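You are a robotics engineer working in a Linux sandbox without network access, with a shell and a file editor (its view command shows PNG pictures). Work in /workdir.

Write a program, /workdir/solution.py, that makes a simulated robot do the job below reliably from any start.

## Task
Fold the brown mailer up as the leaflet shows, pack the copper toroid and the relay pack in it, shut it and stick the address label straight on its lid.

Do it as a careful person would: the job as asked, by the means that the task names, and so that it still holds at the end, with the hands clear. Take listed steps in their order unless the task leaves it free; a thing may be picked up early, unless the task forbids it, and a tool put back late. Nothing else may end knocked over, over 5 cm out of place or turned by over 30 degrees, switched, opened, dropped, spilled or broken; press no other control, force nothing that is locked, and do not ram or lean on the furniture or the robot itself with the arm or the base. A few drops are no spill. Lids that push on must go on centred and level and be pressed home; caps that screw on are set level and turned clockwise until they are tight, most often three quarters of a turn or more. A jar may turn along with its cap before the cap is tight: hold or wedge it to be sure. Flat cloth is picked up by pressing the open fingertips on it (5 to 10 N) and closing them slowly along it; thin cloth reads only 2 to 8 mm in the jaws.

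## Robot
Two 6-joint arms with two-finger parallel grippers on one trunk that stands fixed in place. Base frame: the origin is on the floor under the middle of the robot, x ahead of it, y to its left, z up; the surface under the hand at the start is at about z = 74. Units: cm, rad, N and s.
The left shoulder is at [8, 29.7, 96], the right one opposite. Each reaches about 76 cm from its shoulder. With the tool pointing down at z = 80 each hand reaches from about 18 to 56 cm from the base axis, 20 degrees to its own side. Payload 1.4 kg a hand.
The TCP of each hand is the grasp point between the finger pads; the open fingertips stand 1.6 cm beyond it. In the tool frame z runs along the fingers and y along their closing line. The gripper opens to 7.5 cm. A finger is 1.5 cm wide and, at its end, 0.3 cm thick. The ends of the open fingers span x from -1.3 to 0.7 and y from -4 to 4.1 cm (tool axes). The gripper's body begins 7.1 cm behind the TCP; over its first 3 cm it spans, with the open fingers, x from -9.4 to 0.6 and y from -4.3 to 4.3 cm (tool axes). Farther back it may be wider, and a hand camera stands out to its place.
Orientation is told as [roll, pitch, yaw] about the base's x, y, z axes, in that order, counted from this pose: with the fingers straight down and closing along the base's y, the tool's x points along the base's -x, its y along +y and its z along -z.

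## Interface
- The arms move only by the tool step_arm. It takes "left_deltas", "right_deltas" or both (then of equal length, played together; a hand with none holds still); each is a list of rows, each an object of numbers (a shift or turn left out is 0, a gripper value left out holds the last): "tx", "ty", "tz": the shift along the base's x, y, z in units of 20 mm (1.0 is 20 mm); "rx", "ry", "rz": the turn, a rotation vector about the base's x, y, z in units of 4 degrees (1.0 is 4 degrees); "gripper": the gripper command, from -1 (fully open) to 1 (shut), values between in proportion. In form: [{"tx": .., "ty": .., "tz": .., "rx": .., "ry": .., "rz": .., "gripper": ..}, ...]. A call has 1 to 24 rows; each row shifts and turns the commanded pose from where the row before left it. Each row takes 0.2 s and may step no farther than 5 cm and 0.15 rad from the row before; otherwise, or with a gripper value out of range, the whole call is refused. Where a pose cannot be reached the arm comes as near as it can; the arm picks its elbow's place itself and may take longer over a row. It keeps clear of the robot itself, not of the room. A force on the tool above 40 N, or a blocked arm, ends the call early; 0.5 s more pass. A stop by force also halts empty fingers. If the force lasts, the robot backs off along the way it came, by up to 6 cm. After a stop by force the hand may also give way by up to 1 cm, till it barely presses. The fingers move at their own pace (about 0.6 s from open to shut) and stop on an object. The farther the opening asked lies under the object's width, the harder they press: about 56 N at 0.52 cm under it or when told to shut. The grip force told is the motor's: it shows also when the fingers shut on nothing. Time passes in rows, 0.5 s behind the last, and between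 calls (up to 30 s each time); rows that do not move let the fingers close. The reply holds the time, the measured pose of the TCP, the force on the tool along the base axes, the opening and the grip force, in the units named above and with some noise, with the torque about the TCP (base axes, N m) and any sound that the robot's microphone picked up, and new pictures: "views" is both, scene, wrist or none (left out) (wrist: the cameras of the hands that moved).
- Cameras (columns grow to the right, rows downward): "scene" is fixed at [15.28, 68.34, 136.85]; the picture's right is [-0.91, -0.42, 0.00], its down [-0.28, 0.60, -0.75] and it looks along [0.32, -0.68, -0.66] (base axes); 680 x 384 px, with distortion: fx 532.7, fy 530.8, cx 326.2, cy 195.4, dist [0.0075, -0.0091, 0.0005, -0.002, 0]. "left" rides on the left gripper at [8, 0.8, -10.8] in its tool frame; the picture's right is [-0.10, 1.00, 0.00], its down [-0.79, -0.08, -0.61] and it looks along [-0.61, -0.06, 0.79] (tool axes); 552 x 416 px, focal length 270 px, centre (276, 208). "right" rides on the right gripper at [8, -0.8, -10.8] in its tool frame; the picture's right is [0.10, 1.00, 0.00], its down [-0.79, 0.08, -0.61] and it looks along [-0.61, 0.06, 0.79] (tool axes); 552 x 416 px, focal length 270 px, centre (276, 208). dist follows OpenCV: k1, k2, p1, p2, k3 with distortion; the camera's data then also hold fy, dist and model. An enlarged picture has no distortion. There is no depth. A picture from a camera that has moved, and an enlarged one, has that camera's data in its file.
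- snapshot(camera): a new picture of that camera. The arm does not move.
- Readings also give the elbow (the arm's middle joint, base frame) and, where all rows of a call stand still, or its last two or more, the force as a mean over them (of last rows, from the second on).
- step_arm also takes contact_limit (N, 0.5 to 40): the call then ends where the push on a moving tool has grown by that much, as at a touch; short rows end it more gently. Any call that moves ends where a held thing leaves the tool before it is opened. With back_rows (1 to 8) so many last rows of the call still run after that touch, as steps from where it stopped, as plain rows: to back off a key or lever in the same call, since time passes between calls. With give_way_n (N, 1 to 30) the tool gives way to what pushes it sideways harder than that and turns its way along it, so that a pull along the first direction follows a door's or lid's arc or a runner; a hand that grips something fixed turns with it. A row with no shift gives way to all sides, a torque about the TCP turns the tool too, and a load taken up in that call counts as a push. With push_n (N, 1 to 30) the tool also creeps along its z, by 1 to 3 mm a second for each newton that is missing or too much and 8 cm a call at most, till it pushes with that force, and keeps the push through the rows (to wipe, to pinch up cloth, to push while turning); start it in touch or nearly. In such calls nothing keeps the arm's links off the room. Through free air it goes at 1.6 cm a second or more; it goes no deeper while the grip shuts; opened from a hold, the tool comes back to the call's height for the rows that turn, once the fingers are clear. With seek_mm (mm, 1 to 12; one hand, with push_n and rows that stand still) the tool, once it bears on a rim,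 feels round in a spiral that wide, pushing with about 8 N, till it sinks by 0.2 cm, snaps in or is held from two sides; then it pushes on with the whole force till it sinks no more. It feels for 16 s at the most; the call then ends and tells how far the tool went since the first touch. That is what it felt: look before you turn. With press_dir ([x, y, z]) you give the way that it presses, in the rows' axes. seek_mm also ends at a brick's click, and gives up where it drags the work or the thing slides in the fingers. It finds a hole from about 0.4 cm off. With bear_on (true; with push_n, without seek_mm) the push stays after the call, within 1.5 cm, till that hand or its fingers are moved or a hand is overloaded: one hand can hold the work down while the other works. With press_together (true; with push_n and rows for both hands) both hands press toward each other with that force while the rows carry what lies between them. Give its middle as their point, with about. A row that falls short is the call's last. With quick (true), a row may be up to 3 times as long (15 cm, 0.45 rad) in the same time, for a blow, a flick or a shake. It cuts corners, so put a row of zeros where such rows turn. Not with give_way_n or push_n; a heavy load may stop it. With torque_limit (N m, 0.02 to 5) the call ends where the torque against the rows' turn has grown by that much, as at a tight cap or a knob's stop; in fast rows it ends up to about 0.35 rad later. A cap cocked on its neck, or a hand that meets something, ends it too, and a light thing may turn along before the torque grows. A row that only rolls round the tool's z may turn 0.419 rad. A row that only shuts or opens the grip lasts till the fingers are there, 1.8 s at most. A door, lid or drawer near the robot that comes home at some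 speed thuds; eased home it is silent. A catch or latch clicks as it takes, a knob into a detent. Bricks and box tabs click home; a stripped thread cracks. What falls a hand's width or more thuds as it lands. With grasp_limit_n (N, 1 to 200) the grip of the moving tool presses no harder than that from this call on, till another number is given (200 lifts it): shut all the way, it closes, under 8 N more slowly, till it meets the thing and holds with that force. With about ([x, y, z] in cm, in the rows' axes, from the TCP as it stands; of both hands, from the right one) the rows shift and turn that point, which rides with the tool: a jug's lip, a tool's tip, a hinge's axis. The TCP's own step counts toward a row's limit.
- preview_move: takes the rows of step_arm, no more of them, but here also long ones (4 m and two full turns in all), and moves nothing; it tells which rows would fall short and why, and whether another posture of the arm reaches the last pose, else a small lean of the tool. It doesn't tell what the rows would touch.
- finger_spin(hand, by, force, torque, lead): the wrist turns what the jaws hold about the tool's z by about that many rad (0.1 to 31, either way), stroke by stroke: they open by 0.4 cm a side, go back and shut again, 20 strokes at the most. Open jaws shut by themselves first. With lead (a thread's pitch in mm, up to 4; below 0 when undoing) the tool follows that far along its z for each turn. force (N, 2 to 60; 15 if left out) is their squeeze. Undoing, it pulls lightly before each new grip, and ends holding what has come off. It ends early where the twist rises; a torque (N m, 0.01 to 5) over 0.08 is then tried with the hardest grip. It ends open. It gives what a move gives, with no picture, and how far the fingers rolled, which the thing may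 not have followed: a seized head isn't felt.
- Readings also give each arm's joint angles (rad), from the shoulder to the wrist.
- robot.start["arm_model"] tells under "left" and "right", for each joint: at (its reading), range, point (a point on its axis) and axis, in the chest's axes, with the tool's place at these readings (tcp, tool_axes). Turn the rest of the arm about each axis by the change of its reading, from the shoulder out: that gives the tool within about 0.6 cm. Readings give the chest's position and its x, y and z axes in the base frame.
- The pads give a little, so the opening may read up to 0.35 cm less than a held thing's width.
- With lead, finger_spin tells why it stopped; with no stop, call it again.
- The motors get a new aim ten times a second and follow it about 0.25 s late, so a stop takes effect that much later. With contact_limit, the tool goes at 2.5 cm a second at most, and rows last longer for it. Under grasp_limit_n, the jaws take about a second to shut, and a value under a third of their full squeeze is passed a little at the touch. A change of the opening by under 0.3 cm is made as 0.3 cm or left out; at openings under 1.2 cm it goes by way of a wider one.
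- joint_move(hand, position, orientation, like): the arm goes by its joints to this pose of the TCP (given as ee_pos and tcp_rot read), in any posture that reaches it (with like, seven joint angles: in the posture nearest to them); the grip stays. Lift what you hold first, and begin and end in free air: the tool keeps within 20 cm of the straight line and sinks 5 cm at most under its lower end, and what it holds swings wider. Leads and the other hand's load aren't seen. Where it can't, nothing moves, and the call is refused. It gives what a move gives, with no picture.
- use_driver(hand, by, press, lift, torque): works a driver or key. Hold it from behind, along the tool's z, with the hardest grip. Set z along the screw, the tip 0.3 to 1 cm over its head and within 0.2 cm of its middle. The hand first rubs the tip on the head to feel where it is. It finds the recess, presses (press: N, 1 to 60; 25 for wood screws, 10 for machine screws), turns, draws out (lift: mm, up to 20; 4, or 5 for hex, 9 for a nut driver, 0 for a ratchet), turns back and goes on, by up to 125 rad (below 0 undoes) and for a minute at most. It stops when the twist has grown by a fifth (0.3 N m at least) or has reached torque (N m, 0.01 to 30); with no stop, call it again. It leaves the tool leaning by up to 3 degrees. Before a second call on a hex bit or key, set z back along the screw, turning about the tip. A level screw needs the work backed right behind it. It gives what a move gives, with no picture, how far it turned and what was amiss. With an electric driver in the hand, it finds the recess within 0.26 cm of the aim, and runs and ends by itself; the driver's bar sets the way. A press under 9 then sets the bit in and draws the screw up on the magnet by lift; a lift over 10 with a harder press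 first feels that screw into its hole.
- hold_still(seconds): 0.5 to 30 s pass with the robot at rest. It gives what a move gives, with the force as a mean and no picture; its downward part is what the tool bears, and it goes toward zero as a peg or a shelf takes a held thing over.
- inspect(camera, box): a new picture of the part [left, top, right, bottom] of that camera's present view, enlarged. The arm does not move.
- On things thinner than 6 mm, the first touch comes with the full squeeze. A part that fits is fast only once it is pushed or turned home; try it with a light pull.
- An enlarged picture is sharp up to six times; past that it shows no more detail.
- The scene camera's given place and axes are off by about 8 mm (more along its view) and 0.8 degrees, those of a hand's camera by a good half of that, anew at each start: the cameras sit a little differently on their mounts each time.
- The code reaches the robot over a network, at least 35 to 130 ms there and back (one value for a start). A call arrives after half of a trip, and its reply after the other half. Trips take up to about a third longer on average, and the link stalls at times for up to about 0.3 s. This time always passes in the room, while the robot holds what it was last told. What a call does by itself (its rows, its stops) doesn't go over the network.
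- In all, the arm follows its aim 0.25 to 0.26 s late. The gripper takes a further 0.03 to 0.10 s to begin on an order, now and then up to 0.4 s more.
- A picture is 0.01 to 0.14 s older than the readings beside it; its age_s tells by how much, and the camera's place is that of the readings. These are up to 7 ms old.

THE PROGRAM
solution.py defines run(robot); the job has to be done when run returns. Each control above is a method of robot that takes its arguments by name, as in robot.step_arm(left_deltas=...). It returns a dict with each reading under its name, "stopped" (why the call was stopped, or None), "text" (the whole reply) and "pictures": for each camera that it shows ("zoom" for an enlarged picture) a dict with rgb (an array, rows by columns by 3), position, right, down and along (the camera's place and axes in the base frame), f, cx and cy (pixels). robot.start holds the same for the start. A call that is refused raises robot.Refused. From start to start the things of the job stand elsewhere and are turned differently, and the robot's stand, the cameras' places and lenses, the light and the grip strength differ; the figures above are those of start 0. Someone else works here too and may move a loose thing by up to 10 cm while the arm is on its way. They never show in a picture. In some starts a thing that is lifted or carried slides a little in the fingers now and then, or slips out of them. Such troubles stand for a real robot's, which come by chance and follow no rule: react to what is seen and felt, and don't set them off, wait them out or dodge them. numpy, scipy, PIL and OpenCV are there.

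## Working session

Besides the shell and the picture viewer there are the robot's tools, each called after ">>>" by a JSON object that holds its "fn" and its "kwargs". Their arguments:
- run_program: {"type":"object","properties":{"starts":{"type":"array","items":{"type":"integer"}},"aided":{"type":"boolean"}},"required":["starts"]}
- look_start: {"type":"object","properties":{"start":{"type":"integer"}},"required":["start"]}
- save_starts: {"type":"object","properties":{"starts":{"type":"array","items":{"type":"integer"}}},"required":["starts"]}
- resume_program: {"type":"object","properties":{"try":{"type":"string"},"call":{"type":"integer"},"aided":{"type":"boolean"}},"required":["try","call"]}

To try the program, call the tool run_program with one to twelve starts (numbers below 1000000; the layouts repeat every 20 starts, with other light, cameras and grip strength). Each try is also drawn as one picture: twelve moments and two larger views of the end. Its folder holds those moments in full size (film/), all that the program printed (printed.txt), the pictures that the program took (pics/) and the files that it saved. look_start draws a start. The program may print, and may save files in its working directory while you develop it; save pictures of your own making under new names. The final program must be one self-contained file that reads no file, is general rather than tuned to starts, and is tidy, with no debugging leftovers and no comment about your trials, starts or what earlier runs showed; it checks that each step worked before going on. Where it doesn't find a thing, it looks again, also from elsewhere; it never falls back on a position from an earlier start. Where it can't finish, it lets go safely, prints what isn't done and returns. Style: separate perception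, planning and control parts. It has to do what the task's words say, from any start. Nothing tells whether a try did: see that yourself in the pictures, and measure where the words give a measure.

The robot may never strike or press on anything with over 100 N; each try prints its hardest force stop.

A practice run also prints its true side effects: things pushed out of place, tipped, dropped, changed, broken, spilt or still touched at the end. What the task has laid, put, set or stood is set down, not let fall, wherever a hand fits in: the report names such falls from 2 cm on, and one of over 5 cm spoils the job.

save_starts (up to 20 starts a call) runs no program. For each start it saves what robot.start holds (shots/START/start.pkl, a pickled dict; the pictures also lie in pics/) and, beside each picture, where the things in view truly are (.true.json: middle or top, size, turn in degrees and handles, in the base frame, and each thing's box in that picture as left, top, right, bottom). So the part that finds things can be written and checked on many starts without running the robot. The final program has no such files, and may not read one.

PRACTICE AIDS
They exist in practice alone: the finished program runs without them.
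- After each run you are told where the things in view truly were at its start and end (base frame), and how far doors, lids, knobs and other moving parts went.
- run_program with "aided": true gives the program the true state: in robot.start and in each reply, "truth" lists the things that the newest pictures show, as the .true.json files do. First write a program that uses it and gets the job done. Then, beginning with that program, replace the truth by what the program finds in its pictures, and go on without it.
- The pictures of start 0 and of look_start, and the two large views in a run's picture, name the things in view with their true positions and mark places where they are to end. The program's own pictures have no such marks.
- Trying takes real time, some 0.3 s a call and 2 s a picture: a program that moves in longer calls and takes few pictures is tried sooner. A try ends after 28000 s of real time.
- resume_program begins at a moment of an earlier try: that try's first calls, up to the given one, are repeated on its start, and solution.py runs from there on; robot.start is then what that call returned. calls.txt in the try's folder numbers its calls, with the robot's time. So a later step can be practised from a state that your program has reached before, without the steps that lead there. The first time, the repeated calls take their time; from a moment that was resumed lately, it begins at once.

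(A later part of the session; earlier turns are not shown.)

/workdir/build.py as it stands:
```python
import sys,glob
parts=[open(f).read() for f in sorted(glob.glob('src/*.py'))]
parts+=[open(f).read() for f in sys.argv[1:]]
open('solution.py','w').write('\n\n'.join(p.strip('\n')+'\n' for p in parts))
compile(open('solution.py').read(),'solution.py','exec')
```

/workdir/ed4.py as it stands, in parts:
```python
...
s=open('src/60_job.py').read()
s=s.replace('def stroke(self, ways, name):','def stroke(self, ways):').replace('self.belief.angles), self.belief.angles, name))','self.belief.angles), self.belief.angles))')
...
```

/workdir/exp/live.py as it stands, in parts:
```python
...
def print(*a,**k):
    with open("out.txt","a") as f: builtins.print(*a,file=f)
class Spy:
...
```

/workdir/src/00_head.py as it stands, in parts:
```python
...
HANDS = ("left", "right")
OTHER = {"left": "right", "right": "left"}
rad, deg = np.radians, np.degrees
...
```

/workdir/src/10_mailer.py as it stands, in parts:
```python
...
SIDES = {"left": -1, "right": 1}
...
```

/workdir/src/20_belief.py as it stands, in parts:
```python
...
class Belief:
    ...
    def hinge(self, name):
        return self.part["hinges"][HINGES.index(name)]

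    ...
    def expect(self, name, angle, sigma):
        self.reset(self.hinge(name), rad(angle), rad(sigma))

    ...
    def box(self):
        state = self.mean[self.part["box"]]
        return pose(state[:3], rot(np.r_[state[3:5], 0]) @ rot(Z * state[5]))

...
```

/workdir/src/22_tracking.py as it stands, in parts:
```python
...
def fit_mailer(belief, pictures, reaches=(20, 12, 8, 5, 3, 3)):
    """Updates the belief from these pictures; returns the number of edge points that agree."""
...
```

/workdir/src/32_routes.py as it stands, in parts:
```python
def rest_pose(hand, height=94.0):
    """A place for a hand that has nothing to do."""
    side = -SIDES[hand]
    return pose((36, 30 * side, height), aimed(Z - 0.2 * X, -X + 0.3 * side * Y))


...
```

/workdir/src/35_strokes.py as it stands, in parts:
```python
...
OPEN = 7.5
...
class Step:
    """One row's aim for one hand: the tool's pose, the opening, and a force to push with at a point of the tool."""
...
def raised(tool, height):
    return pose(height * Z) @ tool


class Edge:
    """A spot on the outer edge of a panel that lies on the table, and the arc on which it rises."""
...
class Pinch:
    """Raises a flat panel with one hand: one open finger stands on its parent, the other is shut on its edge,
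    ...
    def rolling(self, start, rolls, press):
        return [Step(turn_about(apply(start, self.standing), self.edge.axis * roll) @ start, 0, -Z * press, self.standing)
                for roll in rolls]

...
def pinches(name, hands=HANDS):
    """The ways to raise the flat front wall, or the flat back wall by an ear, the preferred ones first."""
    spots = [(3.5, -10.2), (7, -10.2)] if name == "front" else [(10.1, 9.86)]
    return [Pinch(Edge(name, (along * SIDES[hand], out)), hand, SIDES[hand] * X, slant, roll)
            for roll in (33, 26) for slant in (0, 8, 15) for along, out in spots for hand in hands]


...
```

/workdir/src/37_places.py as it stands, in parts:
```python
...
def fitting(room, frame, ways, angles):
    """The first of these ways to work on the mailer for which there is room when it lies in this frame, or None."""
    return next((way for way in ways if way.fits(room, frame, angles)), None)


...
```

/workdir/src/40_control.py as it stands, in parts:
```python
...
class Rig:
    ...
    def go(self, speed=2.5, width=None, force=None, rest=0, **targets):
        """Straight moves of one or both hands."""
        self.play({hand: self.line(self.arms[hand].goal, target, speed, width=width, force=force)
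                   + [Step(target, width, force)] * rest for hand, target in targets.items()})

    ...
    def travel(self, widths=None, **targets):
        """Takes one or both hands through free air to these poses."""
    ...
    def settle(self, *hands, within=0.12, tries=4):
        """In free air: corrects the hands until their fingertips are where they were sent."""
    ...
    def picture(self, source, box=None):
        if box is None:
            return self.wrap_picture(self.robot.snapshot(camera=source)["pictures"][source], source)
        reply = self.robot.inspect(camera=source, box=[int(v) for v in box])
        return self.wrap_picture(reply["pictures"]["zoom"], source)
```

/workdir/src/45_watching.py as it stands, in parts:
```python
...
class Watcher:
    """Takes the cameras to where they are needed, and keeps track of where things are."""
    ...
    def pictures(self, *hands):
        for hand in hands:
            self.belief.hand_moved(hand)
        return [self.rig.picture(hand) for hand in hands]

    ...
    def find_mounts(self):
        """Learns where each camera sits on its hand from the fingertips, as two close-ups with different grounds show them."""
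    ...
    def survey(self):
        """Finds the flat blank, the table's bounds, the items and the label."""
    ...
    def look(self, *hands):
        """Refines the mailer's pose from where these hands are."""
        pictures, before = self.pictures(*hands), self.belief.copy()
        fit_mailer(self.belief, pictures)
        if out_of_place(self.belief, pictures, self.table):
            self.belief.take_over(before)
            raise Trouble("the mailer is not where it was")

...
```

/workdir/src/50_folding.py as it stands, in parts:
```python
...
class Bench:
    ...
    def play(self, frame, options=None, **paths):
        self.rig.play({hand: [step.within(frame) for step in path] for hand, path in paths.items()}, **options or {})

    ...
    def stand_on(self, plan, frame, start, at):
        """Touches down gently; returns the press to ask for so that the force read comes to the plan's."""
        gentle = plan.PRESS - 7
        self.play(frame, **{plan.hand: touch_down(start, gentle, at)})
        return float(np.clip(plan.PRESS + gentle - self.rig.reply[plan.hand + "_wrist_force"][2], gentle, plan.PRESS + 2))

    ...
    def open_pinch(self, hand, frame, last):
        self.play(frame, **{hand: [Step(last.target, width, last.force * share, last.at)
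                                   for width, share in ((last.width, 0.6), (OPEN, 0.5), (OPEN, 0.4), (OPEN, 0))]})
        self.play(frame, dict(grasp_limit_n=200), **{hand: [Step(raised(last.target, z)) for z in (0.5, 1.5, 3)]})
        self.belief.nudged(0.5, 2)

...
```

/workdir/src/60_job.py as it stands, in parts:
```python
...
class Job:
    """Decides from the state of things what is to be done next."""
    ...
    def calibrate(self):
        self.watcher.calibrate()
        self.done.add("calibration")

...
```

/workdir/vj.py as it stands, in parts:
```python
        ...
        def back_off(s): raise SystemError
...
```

View /workdir/v/a.jpg

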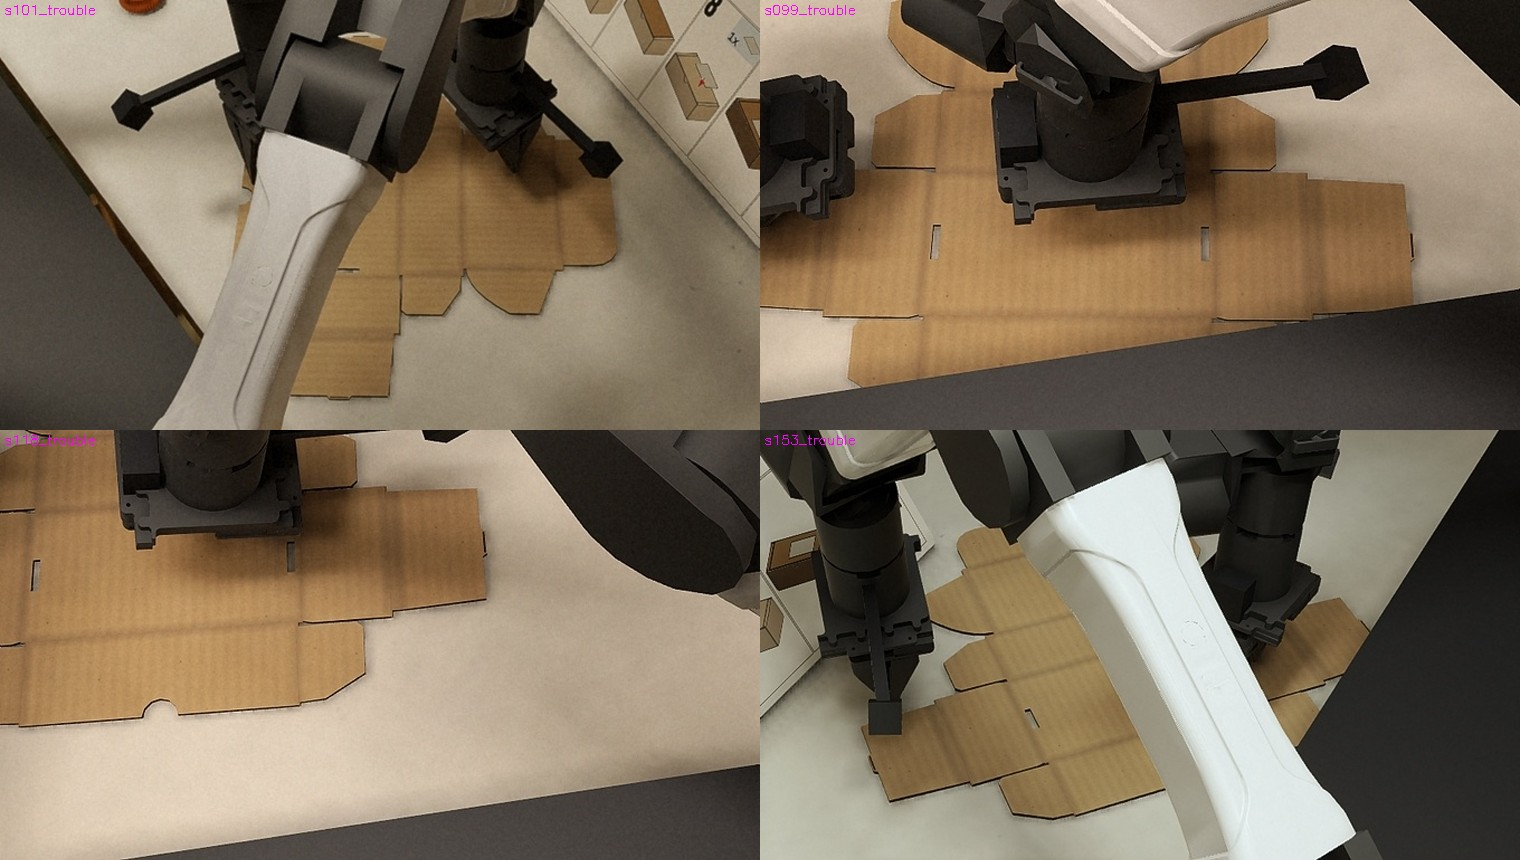

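```bash
cd /workdir && for s in 60 61 62 64 66 67 70 71 72 76; do echo == $s; grep -E "^  move|slid\[|stopped in|obs\[" runs/130_start$s/out.txt | awk '/move/{m=1} m{print} /obs/{m=0}' | sed 's/w 0.00 //; s/l tip //' | cut -c1-130 | head -22; done | head -130
```

```text
== 60
  move [  30.2    9.6 -117.3] -> [  31.5    9.  -117. ]
     slid[98] [-17.2   0.8   0.3] f [-10.4, 1.6, 14.1] lags [ 1.1 -0.4  1.  -0.3] right [-8.5 -0.4 15.1] 
     slid[99] [-17.5   2.    0.3] f [-8.7, 1.9, 12.8] lags [-0.1 -0.1 -0.3  0.1] right [-6.5 -0.9 12.6] 
  obs[104] box [  31.5    9.2 -116.6] err [-0.6  0.  -0.6] 
  move [  31.     9.4 -116. ] -> [  31.5    9.  -117. ]
     slid[129] [-17.3   0.8   0.2] f [-8.0, 5.8, 15.2] lags [ 0.6 -0.3  0.2  0. ] right [-3.1  6.4 11.2] 
     slid[130] [-17.3   0.9   0.2] f [-10.1, 4.1, 12.9] lags [ 0.5 -0.3  0.1 -0.1] right [-4.2  0.2 11.5] 
     slid[131] [-17.2   1.    0.2] f [-6.5, 3.0, 11.2] lags [ 0.5 -0.1  0.2 -0.1] right [-1.1  5.3 12. ] 
     slid[132] [-17.3   1.1   0.2] f [-7.7, 0.9, 9.3] lags [ 0.3 -0.2  0.1 -0.1] right [-2.2  2.7 14.4] 
  obs[137] box [  31.1    9.3 -116.3] err [-0.7  0.  -0.3] 
  move [  30.7    9.6 -115.6] -> [  31.5    9.  -117. ]
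     slid[162] [-17.4   1.1   0.2] f [-9.0, 5.1, 14.4] lags [ 1.  -0.4  0.2  0. ] right [-2.5  7.1 10.5] 
     slid[163] [-17.4   1.3   0.2] f [-5.5, 5.2, 12.4] lags [ 0.8 -0.3  0.1 -0. ] right [-4.6 -1.4 10.5] 
     slid[164] [-17.4   2.9   0.3] f [-5.6, 2.4, 9.6] lags [-0.6  0.4  0.  -0. ] right [-1.4  2.   8. ] 
     slid[165] [-17.4   2.7   0.2] f [3.6, -1.9, 13.4] lags [-0.5  0.2  0.  -0. ] right [0.6 1.6 8.2] 
  obs[171] box [  31.4    9.1 -117.8] err [-0.7  0.  -0.8] 
  move [  30.8    9.5 -116.8] -> [  31.5    9.  -117. ]
     slid[193] [-17.4   0.8   0.2] f [-7.0, 4.7, 14.5] lags [ 0.5 -0.2  0.1  0.1] right [-5.2  5.1 11.2] 
     slid[194] [-17.3   0.9   0.2] f [-6.8, 4.5, 12.5] lags [ 0.5 -0.2 -0.  -0. ] right [0.9 0.1 9.4] 
     slid[195] [-17.2   1.    0.3] f [-5.1, 1.9, 9.9] lags [ 0.4 -0.1  0.1 -0. ] right [1.  3.2 8.8] 
     slid[196] [-17.4   0.9   0.3] f [-5.5, 0.1, 10.0] lags [ 0.4 -0.2 -0.   0. ] right [1.5 2.4 8.6] 
  obs[202] box [  31.2    9.3 -116.4] err [-0.6  0.  -0.4] 
== 61
  move [ 36.1  -9.6 124. ] -> [ 37.5   0.  -92. ]
     slid[76] [11.1 -0.8  0.2] f [6.3, 0.5, 10.9] lags [-1.1  0.9  5.7  2.2] right [-10.   -6.9  16.2] 
     slid[77] [11.8 -0.5  0.2] f [6.6, -4.3, 10.3] lags [-0.5  0.5  4.3  1.3] right [-9.3 -3.  15.2] 
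     slid[78] [12.3 -0.4  0.2] f [5.2, -3.1, 11.0] lags [-0.1  0.1  1.  -0.7] right [-9.4 -1.1 12. ] 
     slid[79] [12.5 -0.4  0.2] f [0.5, -1.9, 10.9] lags [ 0.  -0.   0.1 -0.6] right [-8.   2.3  9.5] 
  obs[89] box [  37.    -5.  -179.2] err [-0.1  0.1 -0.2] 
  move [  37.    -5.  -179.2] -> [ 37.5   0.  -92. ]
     slid[96] [  3.9 -12.    0.2] f [9.1, 2.3, 11.7] lags [-1.3 -0.5  5.5  2.7] right [-12.5 -10.3  16.8] 
     slid[97] [  5.1 -11.5   0.2] f [7.9, -0.1, 9.2] lags [-0.1  0.   3.   1.2] right [-6.1 -2.6 14.6] 
     slid[98] [  4.9 -11.5   0.2] f [0.1, 0.3, 9.5] lags [-0.3  0.1 -2.  -1.5] right [-7.2 -4.2  4.2] 
     slid[99] [  5.3 -11.5   0.2] f [1.4, -0.9, 12.1] lags [ 0.1  0.  -3.9 -2.5] right [ 0.6  1.9 11.6] 
   [100] stopped in row 3 (right hand): the arm was blocked (hand on something outside); the commanded pose is now the 
  obs[113] box [  37.3    0.1 -127.9] err [0.1 0.1 0.1] 
== 62
  move [46.6  7.5 89.5] -> [ 36.   6. -92.]
     slid[71] [ 1.5 15.6  0.4] f [7.4, 1.8, 9.9] lags [-2.3  1.1  0.  -1.8] right [-10.4   1.2  17.9] 
     slid[72] [ 1.9 16.1  0.3] f [7.4, -0.6, 10.1] lags [-1.9  0.6  0.3 -1.5] right [-1.4  7.  18.8] 
     slid[73] [ 2.1 16.8  0.4] f [6.2, 0.2, 13.6] lags [-1.1  0.4  0.1 -1.5] right [-5.7  9.1 18.4] 
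     slid[74] [ 2.4 17.8  0.3] f [7.0, -1.2, 16.0] lags [-0.1  0.1  0.4 -1.2] right [-3.3 12.9 18.4] 
  obs[80] box [ 41.8   6.8 148.7] err [0.6 0.5 0.7] 
  move [ 41.8   6.8 148.7] -> [ 36.   6. -92.]
     slid[87] [10.1  5.4  0.4] f [0.1, 8.5, 14.6] lags [-2.   0.4  2.4  0.6] right [-12.7  -5.   15.8] 
     slid[88] [10.7  5.3  0.3] f [7.7, 0.9, 14.9] lags [-1.6 -0.1  2.3  0.5] right [-12.   -1.6  15.1] 
     slid[89] [11.   5.7  0.3] f [9.3, 1.4, 14.2] lags [-1.2  0.2 -0.4 -0.9] right [-6.8 -0.1 11. ] 
     slid[90] [11.   5.7  0.3] f [10.5, 0.7, 16.0] lags [-1.1  0.2 -0.4 -0.6] right [-2.4  6.  16.3] 
  obs[96] box [  39.1    7.4 -150.8] err [0.6 0.4 1.2] 
  move [  39.1    7.4 -150.8] -> [ 36.   6. -92.]
     slid[103] [-4.9 -7.7  0.3] f [-3.5, -0.2, 11.8] lags [-3.4  0.8  0.9 -1.2] right [-13.2  -1.   14.3] 
     slid[104] [-3.5 -8.7  0.2] f [5.4, -3.4, 12.8] lags [-1.7  0.6  0.3 -0.5] right [-4.9  6.2 16.8] 
     slid[105] [-3.  -9.3  0.2] f [7.0, -3.4, 13.8] lags [-0.9  0.3  0.3 -0.4] right [-4.2  5.9 17. ] 
     slid[106] [ -2.2 -10.2   0.2] f [7.2, -5.4, 14.4] lags [ 0.2 -0.1  0.2 -0.3] right [-3.1  8.5 15.9] 
  obs[111] box [  36.5    6.3 -106.4] err [0.5 0.5 0.6] lt=1/-1
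== 64
  move [ 28.1   2.1 -67.7] -> [  33.    0. -127.]
     slid[80] [-4.1 10.7  0.1] f [-12.6, 3.1, 13.1] lags [ 2.8 -1.1  0.4 -1.1] right [-10.3  -0.7  12.7] 
     slid[81] [-2.7 12.   0.1] f [-9.9, 3.7, 11.1] lags [ 1.1 -0.4  0.2 -0.5] right [ 1.4  6.9 15.6] 
     slid[82] [-1.4 13.4  0.2] f [-3.7, 1.1, 10.4] lags [-0.6  0.3 -0.  -0. ] right [-0.1  6.2 16.1] 
     slid[83] [-1.5 13.1  0.1] f [5.2, -1.5, 13.4] lags [-0.3  0.4  0.  -0. ] right [ 2.4  0.9 15.3] 
  obs[89] box [  32.3    0.  -119.5] err [0.2 0.6 0.5] 
  move [  31.9    0.2 -120.2] -> [  33.    0. -127.]
     slid[148] [-17.6   1.    0.2] f [-11.3, 5.7, 13.8] lags [ 2.5 -1.3  0.   0.4] right [ 0.4 -7.7 15.3] 
     slid[149] [-17.6   1.5   0.2] f [-4.1, 4.6, 13.3] lags [ 2.1 -1.1  0.   0.3] right [-2.5 -8.3 14.4] 
     slid[150] [-17.6   6.1   0.3] f [-3.9, 4.3, 5.8] lags [-1.9  1.2 -0.1 -0.2] right [ 0.7 -2.8 14.6] 
     slid[151] [-17.3   7.9  -0.1] f [7.4, -4.3, 9.8] lags [-3.4  2.4 -0.2 -0.1] right [ 1.8  2.9 14.4] 
   [152] stopped in row 3 (left hand): the arm was blocked (hand on something outside); the commanded pose is now the m
  obs[161] box [  32.7    0.2 -126.3] err [0.1 0.7 0.7] 
== 66
  move [  39.3  -18.3 -123.1] -> [ 37.5   0.  -92. ]
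     slid[129] [-15.  -19.4   0.4] f [3.0, -6.8, 10.9] lags [-0.1  0.8  2.1  2.7] right [-7.6 -7.4 15.4] 
     slid[130] [-15.4 -19.8   0.4] f [1.7, -6.6, 9.1] lags [-0.1  0.3  1.5  2.2] right [-5.8 -5.6 13.6] 
     slid[131] [-15.8 -20.1   0.5] f [2.4, -3.4, 12.4] lags [-0.  -0.2 -0.1  1.1] right [-4.1 -7.8 11.2] 
     slid[132] [-15.5 -19.9   0.5] f [-1.6, 3.8, 10.8] lags [-0.   0.1 -0.3  0.8] right [ 3.9 -6.7 11.1] 
  obs[138] box [ 38.6  -2.3 -95.9] err [-0.9 -0.1 -0.9] 
== 67
  move [ 38.2 -13.9  34.6] -> [ 37.5  18.  -92. ]
     slid[90] [21.2 25.8  0.4] f [-11.9, -3.6, 17.2] lags [ 2.9  1.6 -0.7  0.5] right [-1.2 -9.7 13.5] 
     slid[91] [21.3 25.8  0.4] f [-10.9, -6.7, 19.3] lags [ 2.8  1.5 -0.6  0.6] right [ 6.8 -4.5 16.7] 
     slid[92] [23.  26.1  0.5] f [-9.8, -5.7, 13.4] lags [ 1.5  0.3  0.1 -1.9] right [ 4.3 -2.6  5.3] 
     slid[93] [24.2 25.9  0.5] f [-9.3, -5.4, 12.3] lags [ 0.5 -0.3 -0.1 -2.1] right [ 0.7  4.7 13.4] 
  obs[99] box [ 37.6   3.9 -26.8] err [0.6 1.2 2.2] 
  move [ 37.6   3.9 -26.8] -> [ 37.5  18.  -92. ]
     slid[106] [ 2.5 23.6  0.1] f [-7.6, 6.7, 16.2] lags [ 3.3 -1.1 -1.   2.9] right [  0.2 -14.4  16.8] 
     slid[107] [ 4.  24.   0.1] f [-2.4, 4.2, 14.7] lags [ 1.8 -0.8 -0.3  0. ] right [ -1.7 -13.9  21.3] 
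     slid[108] [ 4.3 24.   0.1] f [-6.1, 3.9, 11.6] lags [ 1.5 -0.7 -0.3 -0.3] right [ 4.7 -3.7 14.6] 
     slid[109] [ 4.8 23.8  0.1] f [-6.4, 2.9, 11.8] lags [ 1.2 -0.3 -0.2 -0.2] right [ 5.6  3.6 14.9] 
  obs[115] box [ 37.   15.8 -80.4] err [0.2 1.3 1.6] 
== 70
  move [  24.4  -16.4 -122.7] -> [ 37.5   3.  -96. ]
     slid[88] [-35.5  -8.7   0.4] f [3.9, -7.0, 11.4] lags [-0.4  1.4  3.   3.6] right [-4.3 -6.9 14. ] 
     slid[89] [-36.2  -9.9   0.4] f [2.5, -4.5, 9.8] lags [0.3 0.2 1.5 2.2] right [-3.3 -4.6 14.5] 
     slid[90] [-36.9  -9.8   0.4] f [-3.4, -0.7, 10.5] lags [-0.2 -0.3 -0.   0.9] right [-4.4 -4.7 13.8] 
     slid[91] [-36.6 -10.    0.4] f [1.2, 3.7, 14.3] lags [ 0.1 -0.2 -0.2  0.4] right [-0.9 -6.7  8.3] 
  obs[97] box [ 36.   -0.2 -93. ] err [-1.1  0.5  0. ] 
== 71
  move [ 20.3  -0.2 -95.6] -> [ 33.   3. -92.]
     slid[86] [-21.2   9.3   0.3] f [-9.5, -3.0, 13.6] lags [2.  0.  2.9 1. ] right [-9.5 -2.1 13.3] 
     slid[87] [-21.5  10.5   0.3] f [-8.0, -0.5, 13.4] lags [ 0.8 -0.2  0.8  0.4] right [-7.9 -4.7 11.8] 
     slid[88] [-21.5  10.7   0.3] f [-6.2, 1.0, 10.1] lags [ 0.5 -0.1  0.1  0.4] right [-2.2 -1.7  9.6] 
     slid[89] [-21.5  10.7   0.3] f [-7.1, 2.8, 10.2] lags [ 0.5 -0.2  0.3  0.1] right [6.5 1.3 9.5] 
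  obs[95] box [ 31.9   2.6 -91.9] err [-1.2 -0.7 -0.9] 
  move [ 31.7   2.7 -91.8] -> [ 33.   3. -92.]
     slid[115] [-17.3   0.7   0.3] f [-8.9, -1.9, 15.1] lags [1.2 0.2 1.1 0.4] right [-9.6 -1.2 13.4] 
     slid[116] [-17.4   1.2   0.3] f [-10.1, -0.1, 13.3] lags [0.7 0.1 0.8 0.4] right [-8.4 -3.3 13. ] 
     slid[117] [-17.7   2.8   0.4] f [-6.3, -0.3, 1.5] lags [-0.9 -0.1  0.1  0.1] right [-4.7 -0.7 10.8] 
     slid[118] [-17.7   3.    0.3] f [4.8, -1.2, 12.3] lags [-1.1 -0.2  0.2  0. ] right [ 2.7  1.4 10.2] 
  obs[124] box [ 33.3   3.  -94.2] err [-1.2 -0.7 -1.2] 
  move [ 31.4   3.2 -92.7] -> [ 33.   3. -92.]
     slid[184] [-17.2   0.6   0.3] f [-9.4, 0.6, 14.8] lags [ 1.2 -0.2  1.5 -0.1] right [-9.4  0.9 12.9] 
     slid[185] [-17.2   0.7   0.3] f [-8.3, 0.4, 13.6] lags [ 1.1 -0.3  1.3  0. ] right [-9.   1.6 13.4] 
     slid[186] [-17.    2.7   0.3] f [-6.3, 0.2, 11.4] lags [-0.8  0.  -0.3  0.2] right [-5.6  1.  10.5] 
     slid[187] [-16.8   2.7   0.3] f [3.9, -0.9, 15.0] lags [-0.8  0.2 -0.1 -0.1] right [5.6 0.4 8.7] 
  obs[193] box [ 33.4   2.9 -93.3] err [-1.3 -0.7 -1.3] front=3/4
== 72
  move [ 23.2  -8.9 -87.6] -> [ 37.5  12.  -92. ]
     slid[96] [-23.3  17.1   0.3] f [-8.0, -4.9, 15.0] lags [1.7 1.5 1.3 2. ] right [-5.5 -7.5 14.2] 
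     slid[97] [-24.5  18.2   0.3] f [-4.5, -4.4, 14.6] lags [0.5 0.2 0.1 0.8] right [-5.4 -5.6 11.6] 
     slid[98] [-25.4  19.5   0.3] f [-4.9, -2.6, 11.7] lags [-0.7 -0.7 -0.4 -0.5] right [-2.4 -6.5 10. ] 
     slid[99] [-25.   19.3   0.3] f [2.6, 2.8, 10.6] lags [-0.5 -0.3 -0.1 -0.2] right [ 4.   4.2 14.6] 
  obs[105] box [ 33.2   9.8 -89.2] err [-0.8  0.4  0.8] 
  move [ 32.7   9.9 -87.8] -> [ 37.5  12.  -92. ]
  obs[222] box [ 37.4  12.  -93. ] err [-1.   0.5  1. ] front=80/80 lo=0/3 li=0/-5!! lfe=-1/1
  move [ 39.1  12.9 -92.5] -> [ 37.5  12.  -92. ]
  obs[382] box [ 37.9  12.1 -92.3] err [-0.9  0.5  0.7] front=80/79 lo=0/4 li=0/-6!! lfe=-1/1 ro=0/3 rt=0/-3
== 76
  move [ 23.8  -3.5 -98.2] -> [ 37.5  15.  -92. ]
   [98] stopped in row 11 (left hand): the force on the tool passed its limit at 40 N (the readings are from after the
```

```bash
cd /workdir && sed -n 172,201p src/35_strokes.py; grep -n "def front_wall_raisings" -A12 src/*.py | cut -d- -f3- | cut -c1-200; grep -n "def back_wall_raisings" -A8 src/*.py | cut -d- -f3- | cut -c1-200; grep -n "def touch_down" -A6 src/*.py | cut -d- -f3-; sed -n 1,40p src/10_mailer.py | cut -c1-200
```

```text
class Together:
    """Strokes of several kinds that must all have room; of each kind the first that has is chosen."""

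    def __init__(self, *kinds):
        self.kinds, self.chosen = kinds, []

    def fits(self, room, frame, angles):
        found = (fitting(room, frame, ways, angles) for ways in self.kinds)
        self.chosen = list(itertools.takewhile(bool, found))
        return len(self.chosen) == len(self.kinds)


def pinches(name, hands=HANDS):
    """The ways to raise the flat front wall, or the flat back wall by an ear, the preferred ones first."""
    spots = [(3.5, -10.2), (7, -10.2)] if name == "front" else [(10.1, 9.86)]
    return [Pinch(Edge(name, (along * SIDES[hand], out)), hand, SIDES[hand] * X, slant, roll)
            for roll in (33, 26) for slant in (0, 8, 15) for along, out in spots for hand in hands]


def front_folds():
    """The ways to fold the raised front wall over."""
    return [Fold(Edge("front", (along * s, -10.2)), hand, s * X, slant, lean, [(-2 * s, 2.6), (-4 * s, 2.6)])
            for lean in (0, -10) for slant in (12, 22, 30) for along in (5.5, 7.5) for hand, s in SIDES.items()]


def touch_down(tool, press, at=(0, 0, TIP)):
    """Steps that bring the fingertips down on a spot and press."""
    return [Step(raised(tool, z)) for z in (0.5, 0.15)] + [Step(tool, force=-Z * press * k, at=at) for k in (0.3, 0.65, 1, 1)]
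src/36_pushes.py:135:def front_wall_raisings(angles):
    """The ways to fold the front wall over, and before that to raise it if it is too flat to get behind."""
    return [Together(front_folds()) if angles["front"] > rad(16) else Together(front_folds(), pinches("front"))]


def back_wall_raisings(angles):
    """The ways to lift the flat back wall by an ear, so that the other hand gets under the tuck."""
    return [Together(back_wall_pushes(angles, 7, 85, [hand]), pinches("back", [OTHER[hand]])) for hand in HANDS]


def back_wall_uprightings(angles):
    """The ways to hold the back wall against its ears' stop, so that it stays nearly upright."""
    for push in back_wall_pushes(angles, deg(angles["back"]), 97):
src/36_pushes.py:140:def back_wall_raisings(angles):
    """The ways to lift the flat back wall by an ear, so that the other hand gets under the tuck."""
    return [Together(back_wall_pushes(angles, 7, 85, [hand]), pinches("back", [OTHER[hand]])) for hand in HANDS]


def back_wall_uprightings(angles):
    """The ways to hold the back wall against its ears' stop, so that it stays nearly upright."""
    for push in back_wall_pushes(angles, deg(angles["back"]), 97):
        push.returns[0].angles["back"] = 84
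src/35_strokes.py:199:def touch_down(tool, press, at=(0, 0, TIP)):
    """Steps that bring the fingertips down on a spot and press."""
    return [Step(raised(tool, z)) for z in (0.5, 0.15)] + [Step(tool, force=-Z * press * k, at=at) for k in (0.3, 0.65, 1, 1)]
# ---------------------------------------------------------------- the mailer's shape
# Its frame: origin under the middle of the base, x to the right, y to the back, z up.

CARD = 0.15
HALF_LENGTH, HALF_WIDTH, HEIGHT = 8.83, 4.55, 5.62
SIDES = {"left": -1, "right": 1}


def _mirrored(half):
    return half + [(-u, v) for u, v in reversed(half)]


def _panels():
    """name: (parent, point on the hinge, hinge axis, outline when flat)."""
    notch = [(1.1 * math.cos(a), -10.2 + 1.1 * math.sin(a)) for a in rad([0, 25, 50, 77])]
    tuck = [(5.07 + 2.2 * math.cos(a), 21.82 + 2.2 * math.sin(a)) for a in rad([0, 22.5, 45, 67.5, 90])]
    panels = {
        "base": (None, (0, 0), X, _mirrored([(8.83, -4.55), (8.83, 4.55)])),
        "front": ("base", (0, -4.55), -X, _mirrored(notch[::-1] + [(8.6, -10.2), (8.6, -4.55)])),
        "back": ("base", (0, 4.55), X, _mirrored([(8.6, 4.55), (8.6, 10.17)])),
        "lid": ("back", (0, 10.17), X, _mirrored([(7.8, 10.17), (7.8, 18.98)])),
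        "tuck": ("lid", (0, 18.88), X, _mirrored([(7.27, 18.88)] + tuck)),
    }
    ear = [(8.5, 4.9), (12.25, 4.9), (12.66, 5.3), (12.66, 8.39), (10.2, 9.85), (8.5, 9.97)]
    wing = [(7.7, 10.45), (8.6, 10.6), (9.6, 11.08), (10.64, 11.92), (11.6, 13.0), (12.44, 14.2), (12.44, 16.62),
            (7.7, 18.42)]
    for side, s in SIDES.items():
        def add(name, parent, outline, hinge):
            points = [(s * u, v) for u, v in outline]
            panels[side + " " + name] = (parent, (s * hinge, 0), -s * Y, points[::s])
        add("outer", "base", [(8.83, -4.72), (14.52, -4.72), (14.52, 4.72), (8.83, 4.72)], 8.83)
        add("top", side + " outer", [(14.44, -4.3), (15.11, -4.3), (15.11, 4.3), (14.44, 4.3)], 14.44)
        add("inner", side + " top", [(15.11, -4.28), (20.58, -4.02), (20.58, 4.02), (15.11, 4.28)], 15.11)
        add("back ear", "back", ear, 8.5)
        add("front ear", "front", [(u, -v) for u, v in reversed(ear)], 8.5)
        add("wing", "lid", wing, 7.7)
    return {name: (parent, vec(*hinge, CARD / 2), axis, np.array([(u, v, CARD / 2) for u, v in outline]))
            for name, (parent, hinge, axis, outline) in panels.items()}
```

```bash
cd /workdir && cat > exp/g3.py <<'EOF'
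START=int(os.getcwd().split('start')[-1])
def run(robot):
    spy=Spy(robot); job=Job(spy); rig,w,b=job.rig,job.watcher,job.bench
    def truth(name):
        p=rig.picture(hand); t=spy.fresh.get(name); return t['now'] if t else np.nan
    def trial(plan,name,grip,pr,more=None):
        plan.PRESS=pr; arm=rig.arms[hand]
        rig.travel({hand:OPEN},**{hand:job.belief.box@raised(plan.start(),3.5),OTHER[hand]:rest_pose(OTHER[hand])})
        angle=truth(name)
        if angle>18: return
        job.belief.expect(name.split()[0],angle,1); w.look(hand); frame=job.belief.box; a=rad(angle)*(angle>4)
        start,at=plan.start(a,0),plan.standing if a else plan.middle
        rig.go(speed=1,**{hand:frame@raised(start,.7+5.6*math.sin(a))}); rig.settle(hand,within=.1)
        if a: rig.go(speed=.5,**{hand:frame@raised(start,.7)})
        press=b.stand_on(plan,frame,start,at); gently=dict(grasp_limit_n=grip)
        b.play(frame,gently,**{hand:[Step(start,6.0,-Z*press,at)]*5}); s='%s %s u%.1f g%2d p%2d from %.0f caught %.2f/%.0f'%(name[0],hand[0],abs(plan.edge.hinge[0]),grip,pr,angle,arm.opening,rig.reply[hand+'_finger_force'])
        for rolls,limit in [((2,4),grip),((6,8),grip)]+(more or []):
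            path=plan.rolling(start,rad(rolls),press+2)
            for p in path: p.width=4.5
            b.play(frame,dict(grasp_limit_n=limit),**{hand:path}); s+=' | %4.1f %.2f/%2.0f'%(truth(name),arm.opening,rig.reply[hand+'_finger_force'])
        if more: rig.robot.hold_still(seconds=10)
        b.open_pinch(hand,frame,path[-1]); print('T',s,'set %.1f'%truth(name))
    try:
        w.find_mounts(); w.survey(); w.calibrate(); rng=np.random.default_rng(START)
        combos=[(g,p,u) for g in (8,13,17) for p in (19,24) for u in (9.6,10.1)]; rng.shuffle(combos)
        for k,(grip,pr,u) in enumerate(combos):
            ways=[Pinch(Edge('back',(u*SIDES[h],9.86)),h,SIDES[h]*X,sl,10) for h in HANDS[::1 if k%2 else -1] for sl in (0,8,15)]
            plan=fitting(job.room,job.belief.box,ways,job.belief.angles)
            if plan is None: print('no plan'); continue
            hand=plan.hand
            try: trial(plan,'back wall',grip,pr)
            except Trouble as t: print(hand,grip,'trouble',t); b.back_off()
        for k in range(3):
            plan=fitting(job.room,job.belief.box,pinches('front',HANDS),job.belief.angles); hand=plan.hand
            try: trial(plan,'front wall',10,22,[((8,8,8,10),20),((13,16,19),20),((22,25,28,30),20)])
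            except Trouble as t: print(hand,'trouble',t); b.back_off()
    except Exception: print('CRASH',traceback.format_exc()[-1500:])
Watcher.look=(lambda old:lambda s,*h:(fit_mailer(s.belief,s.pictures(*h)),None)[1])(None)
EOF
python3 build.py exp/live.py exp/g3.py
```

```text
(no output)
```

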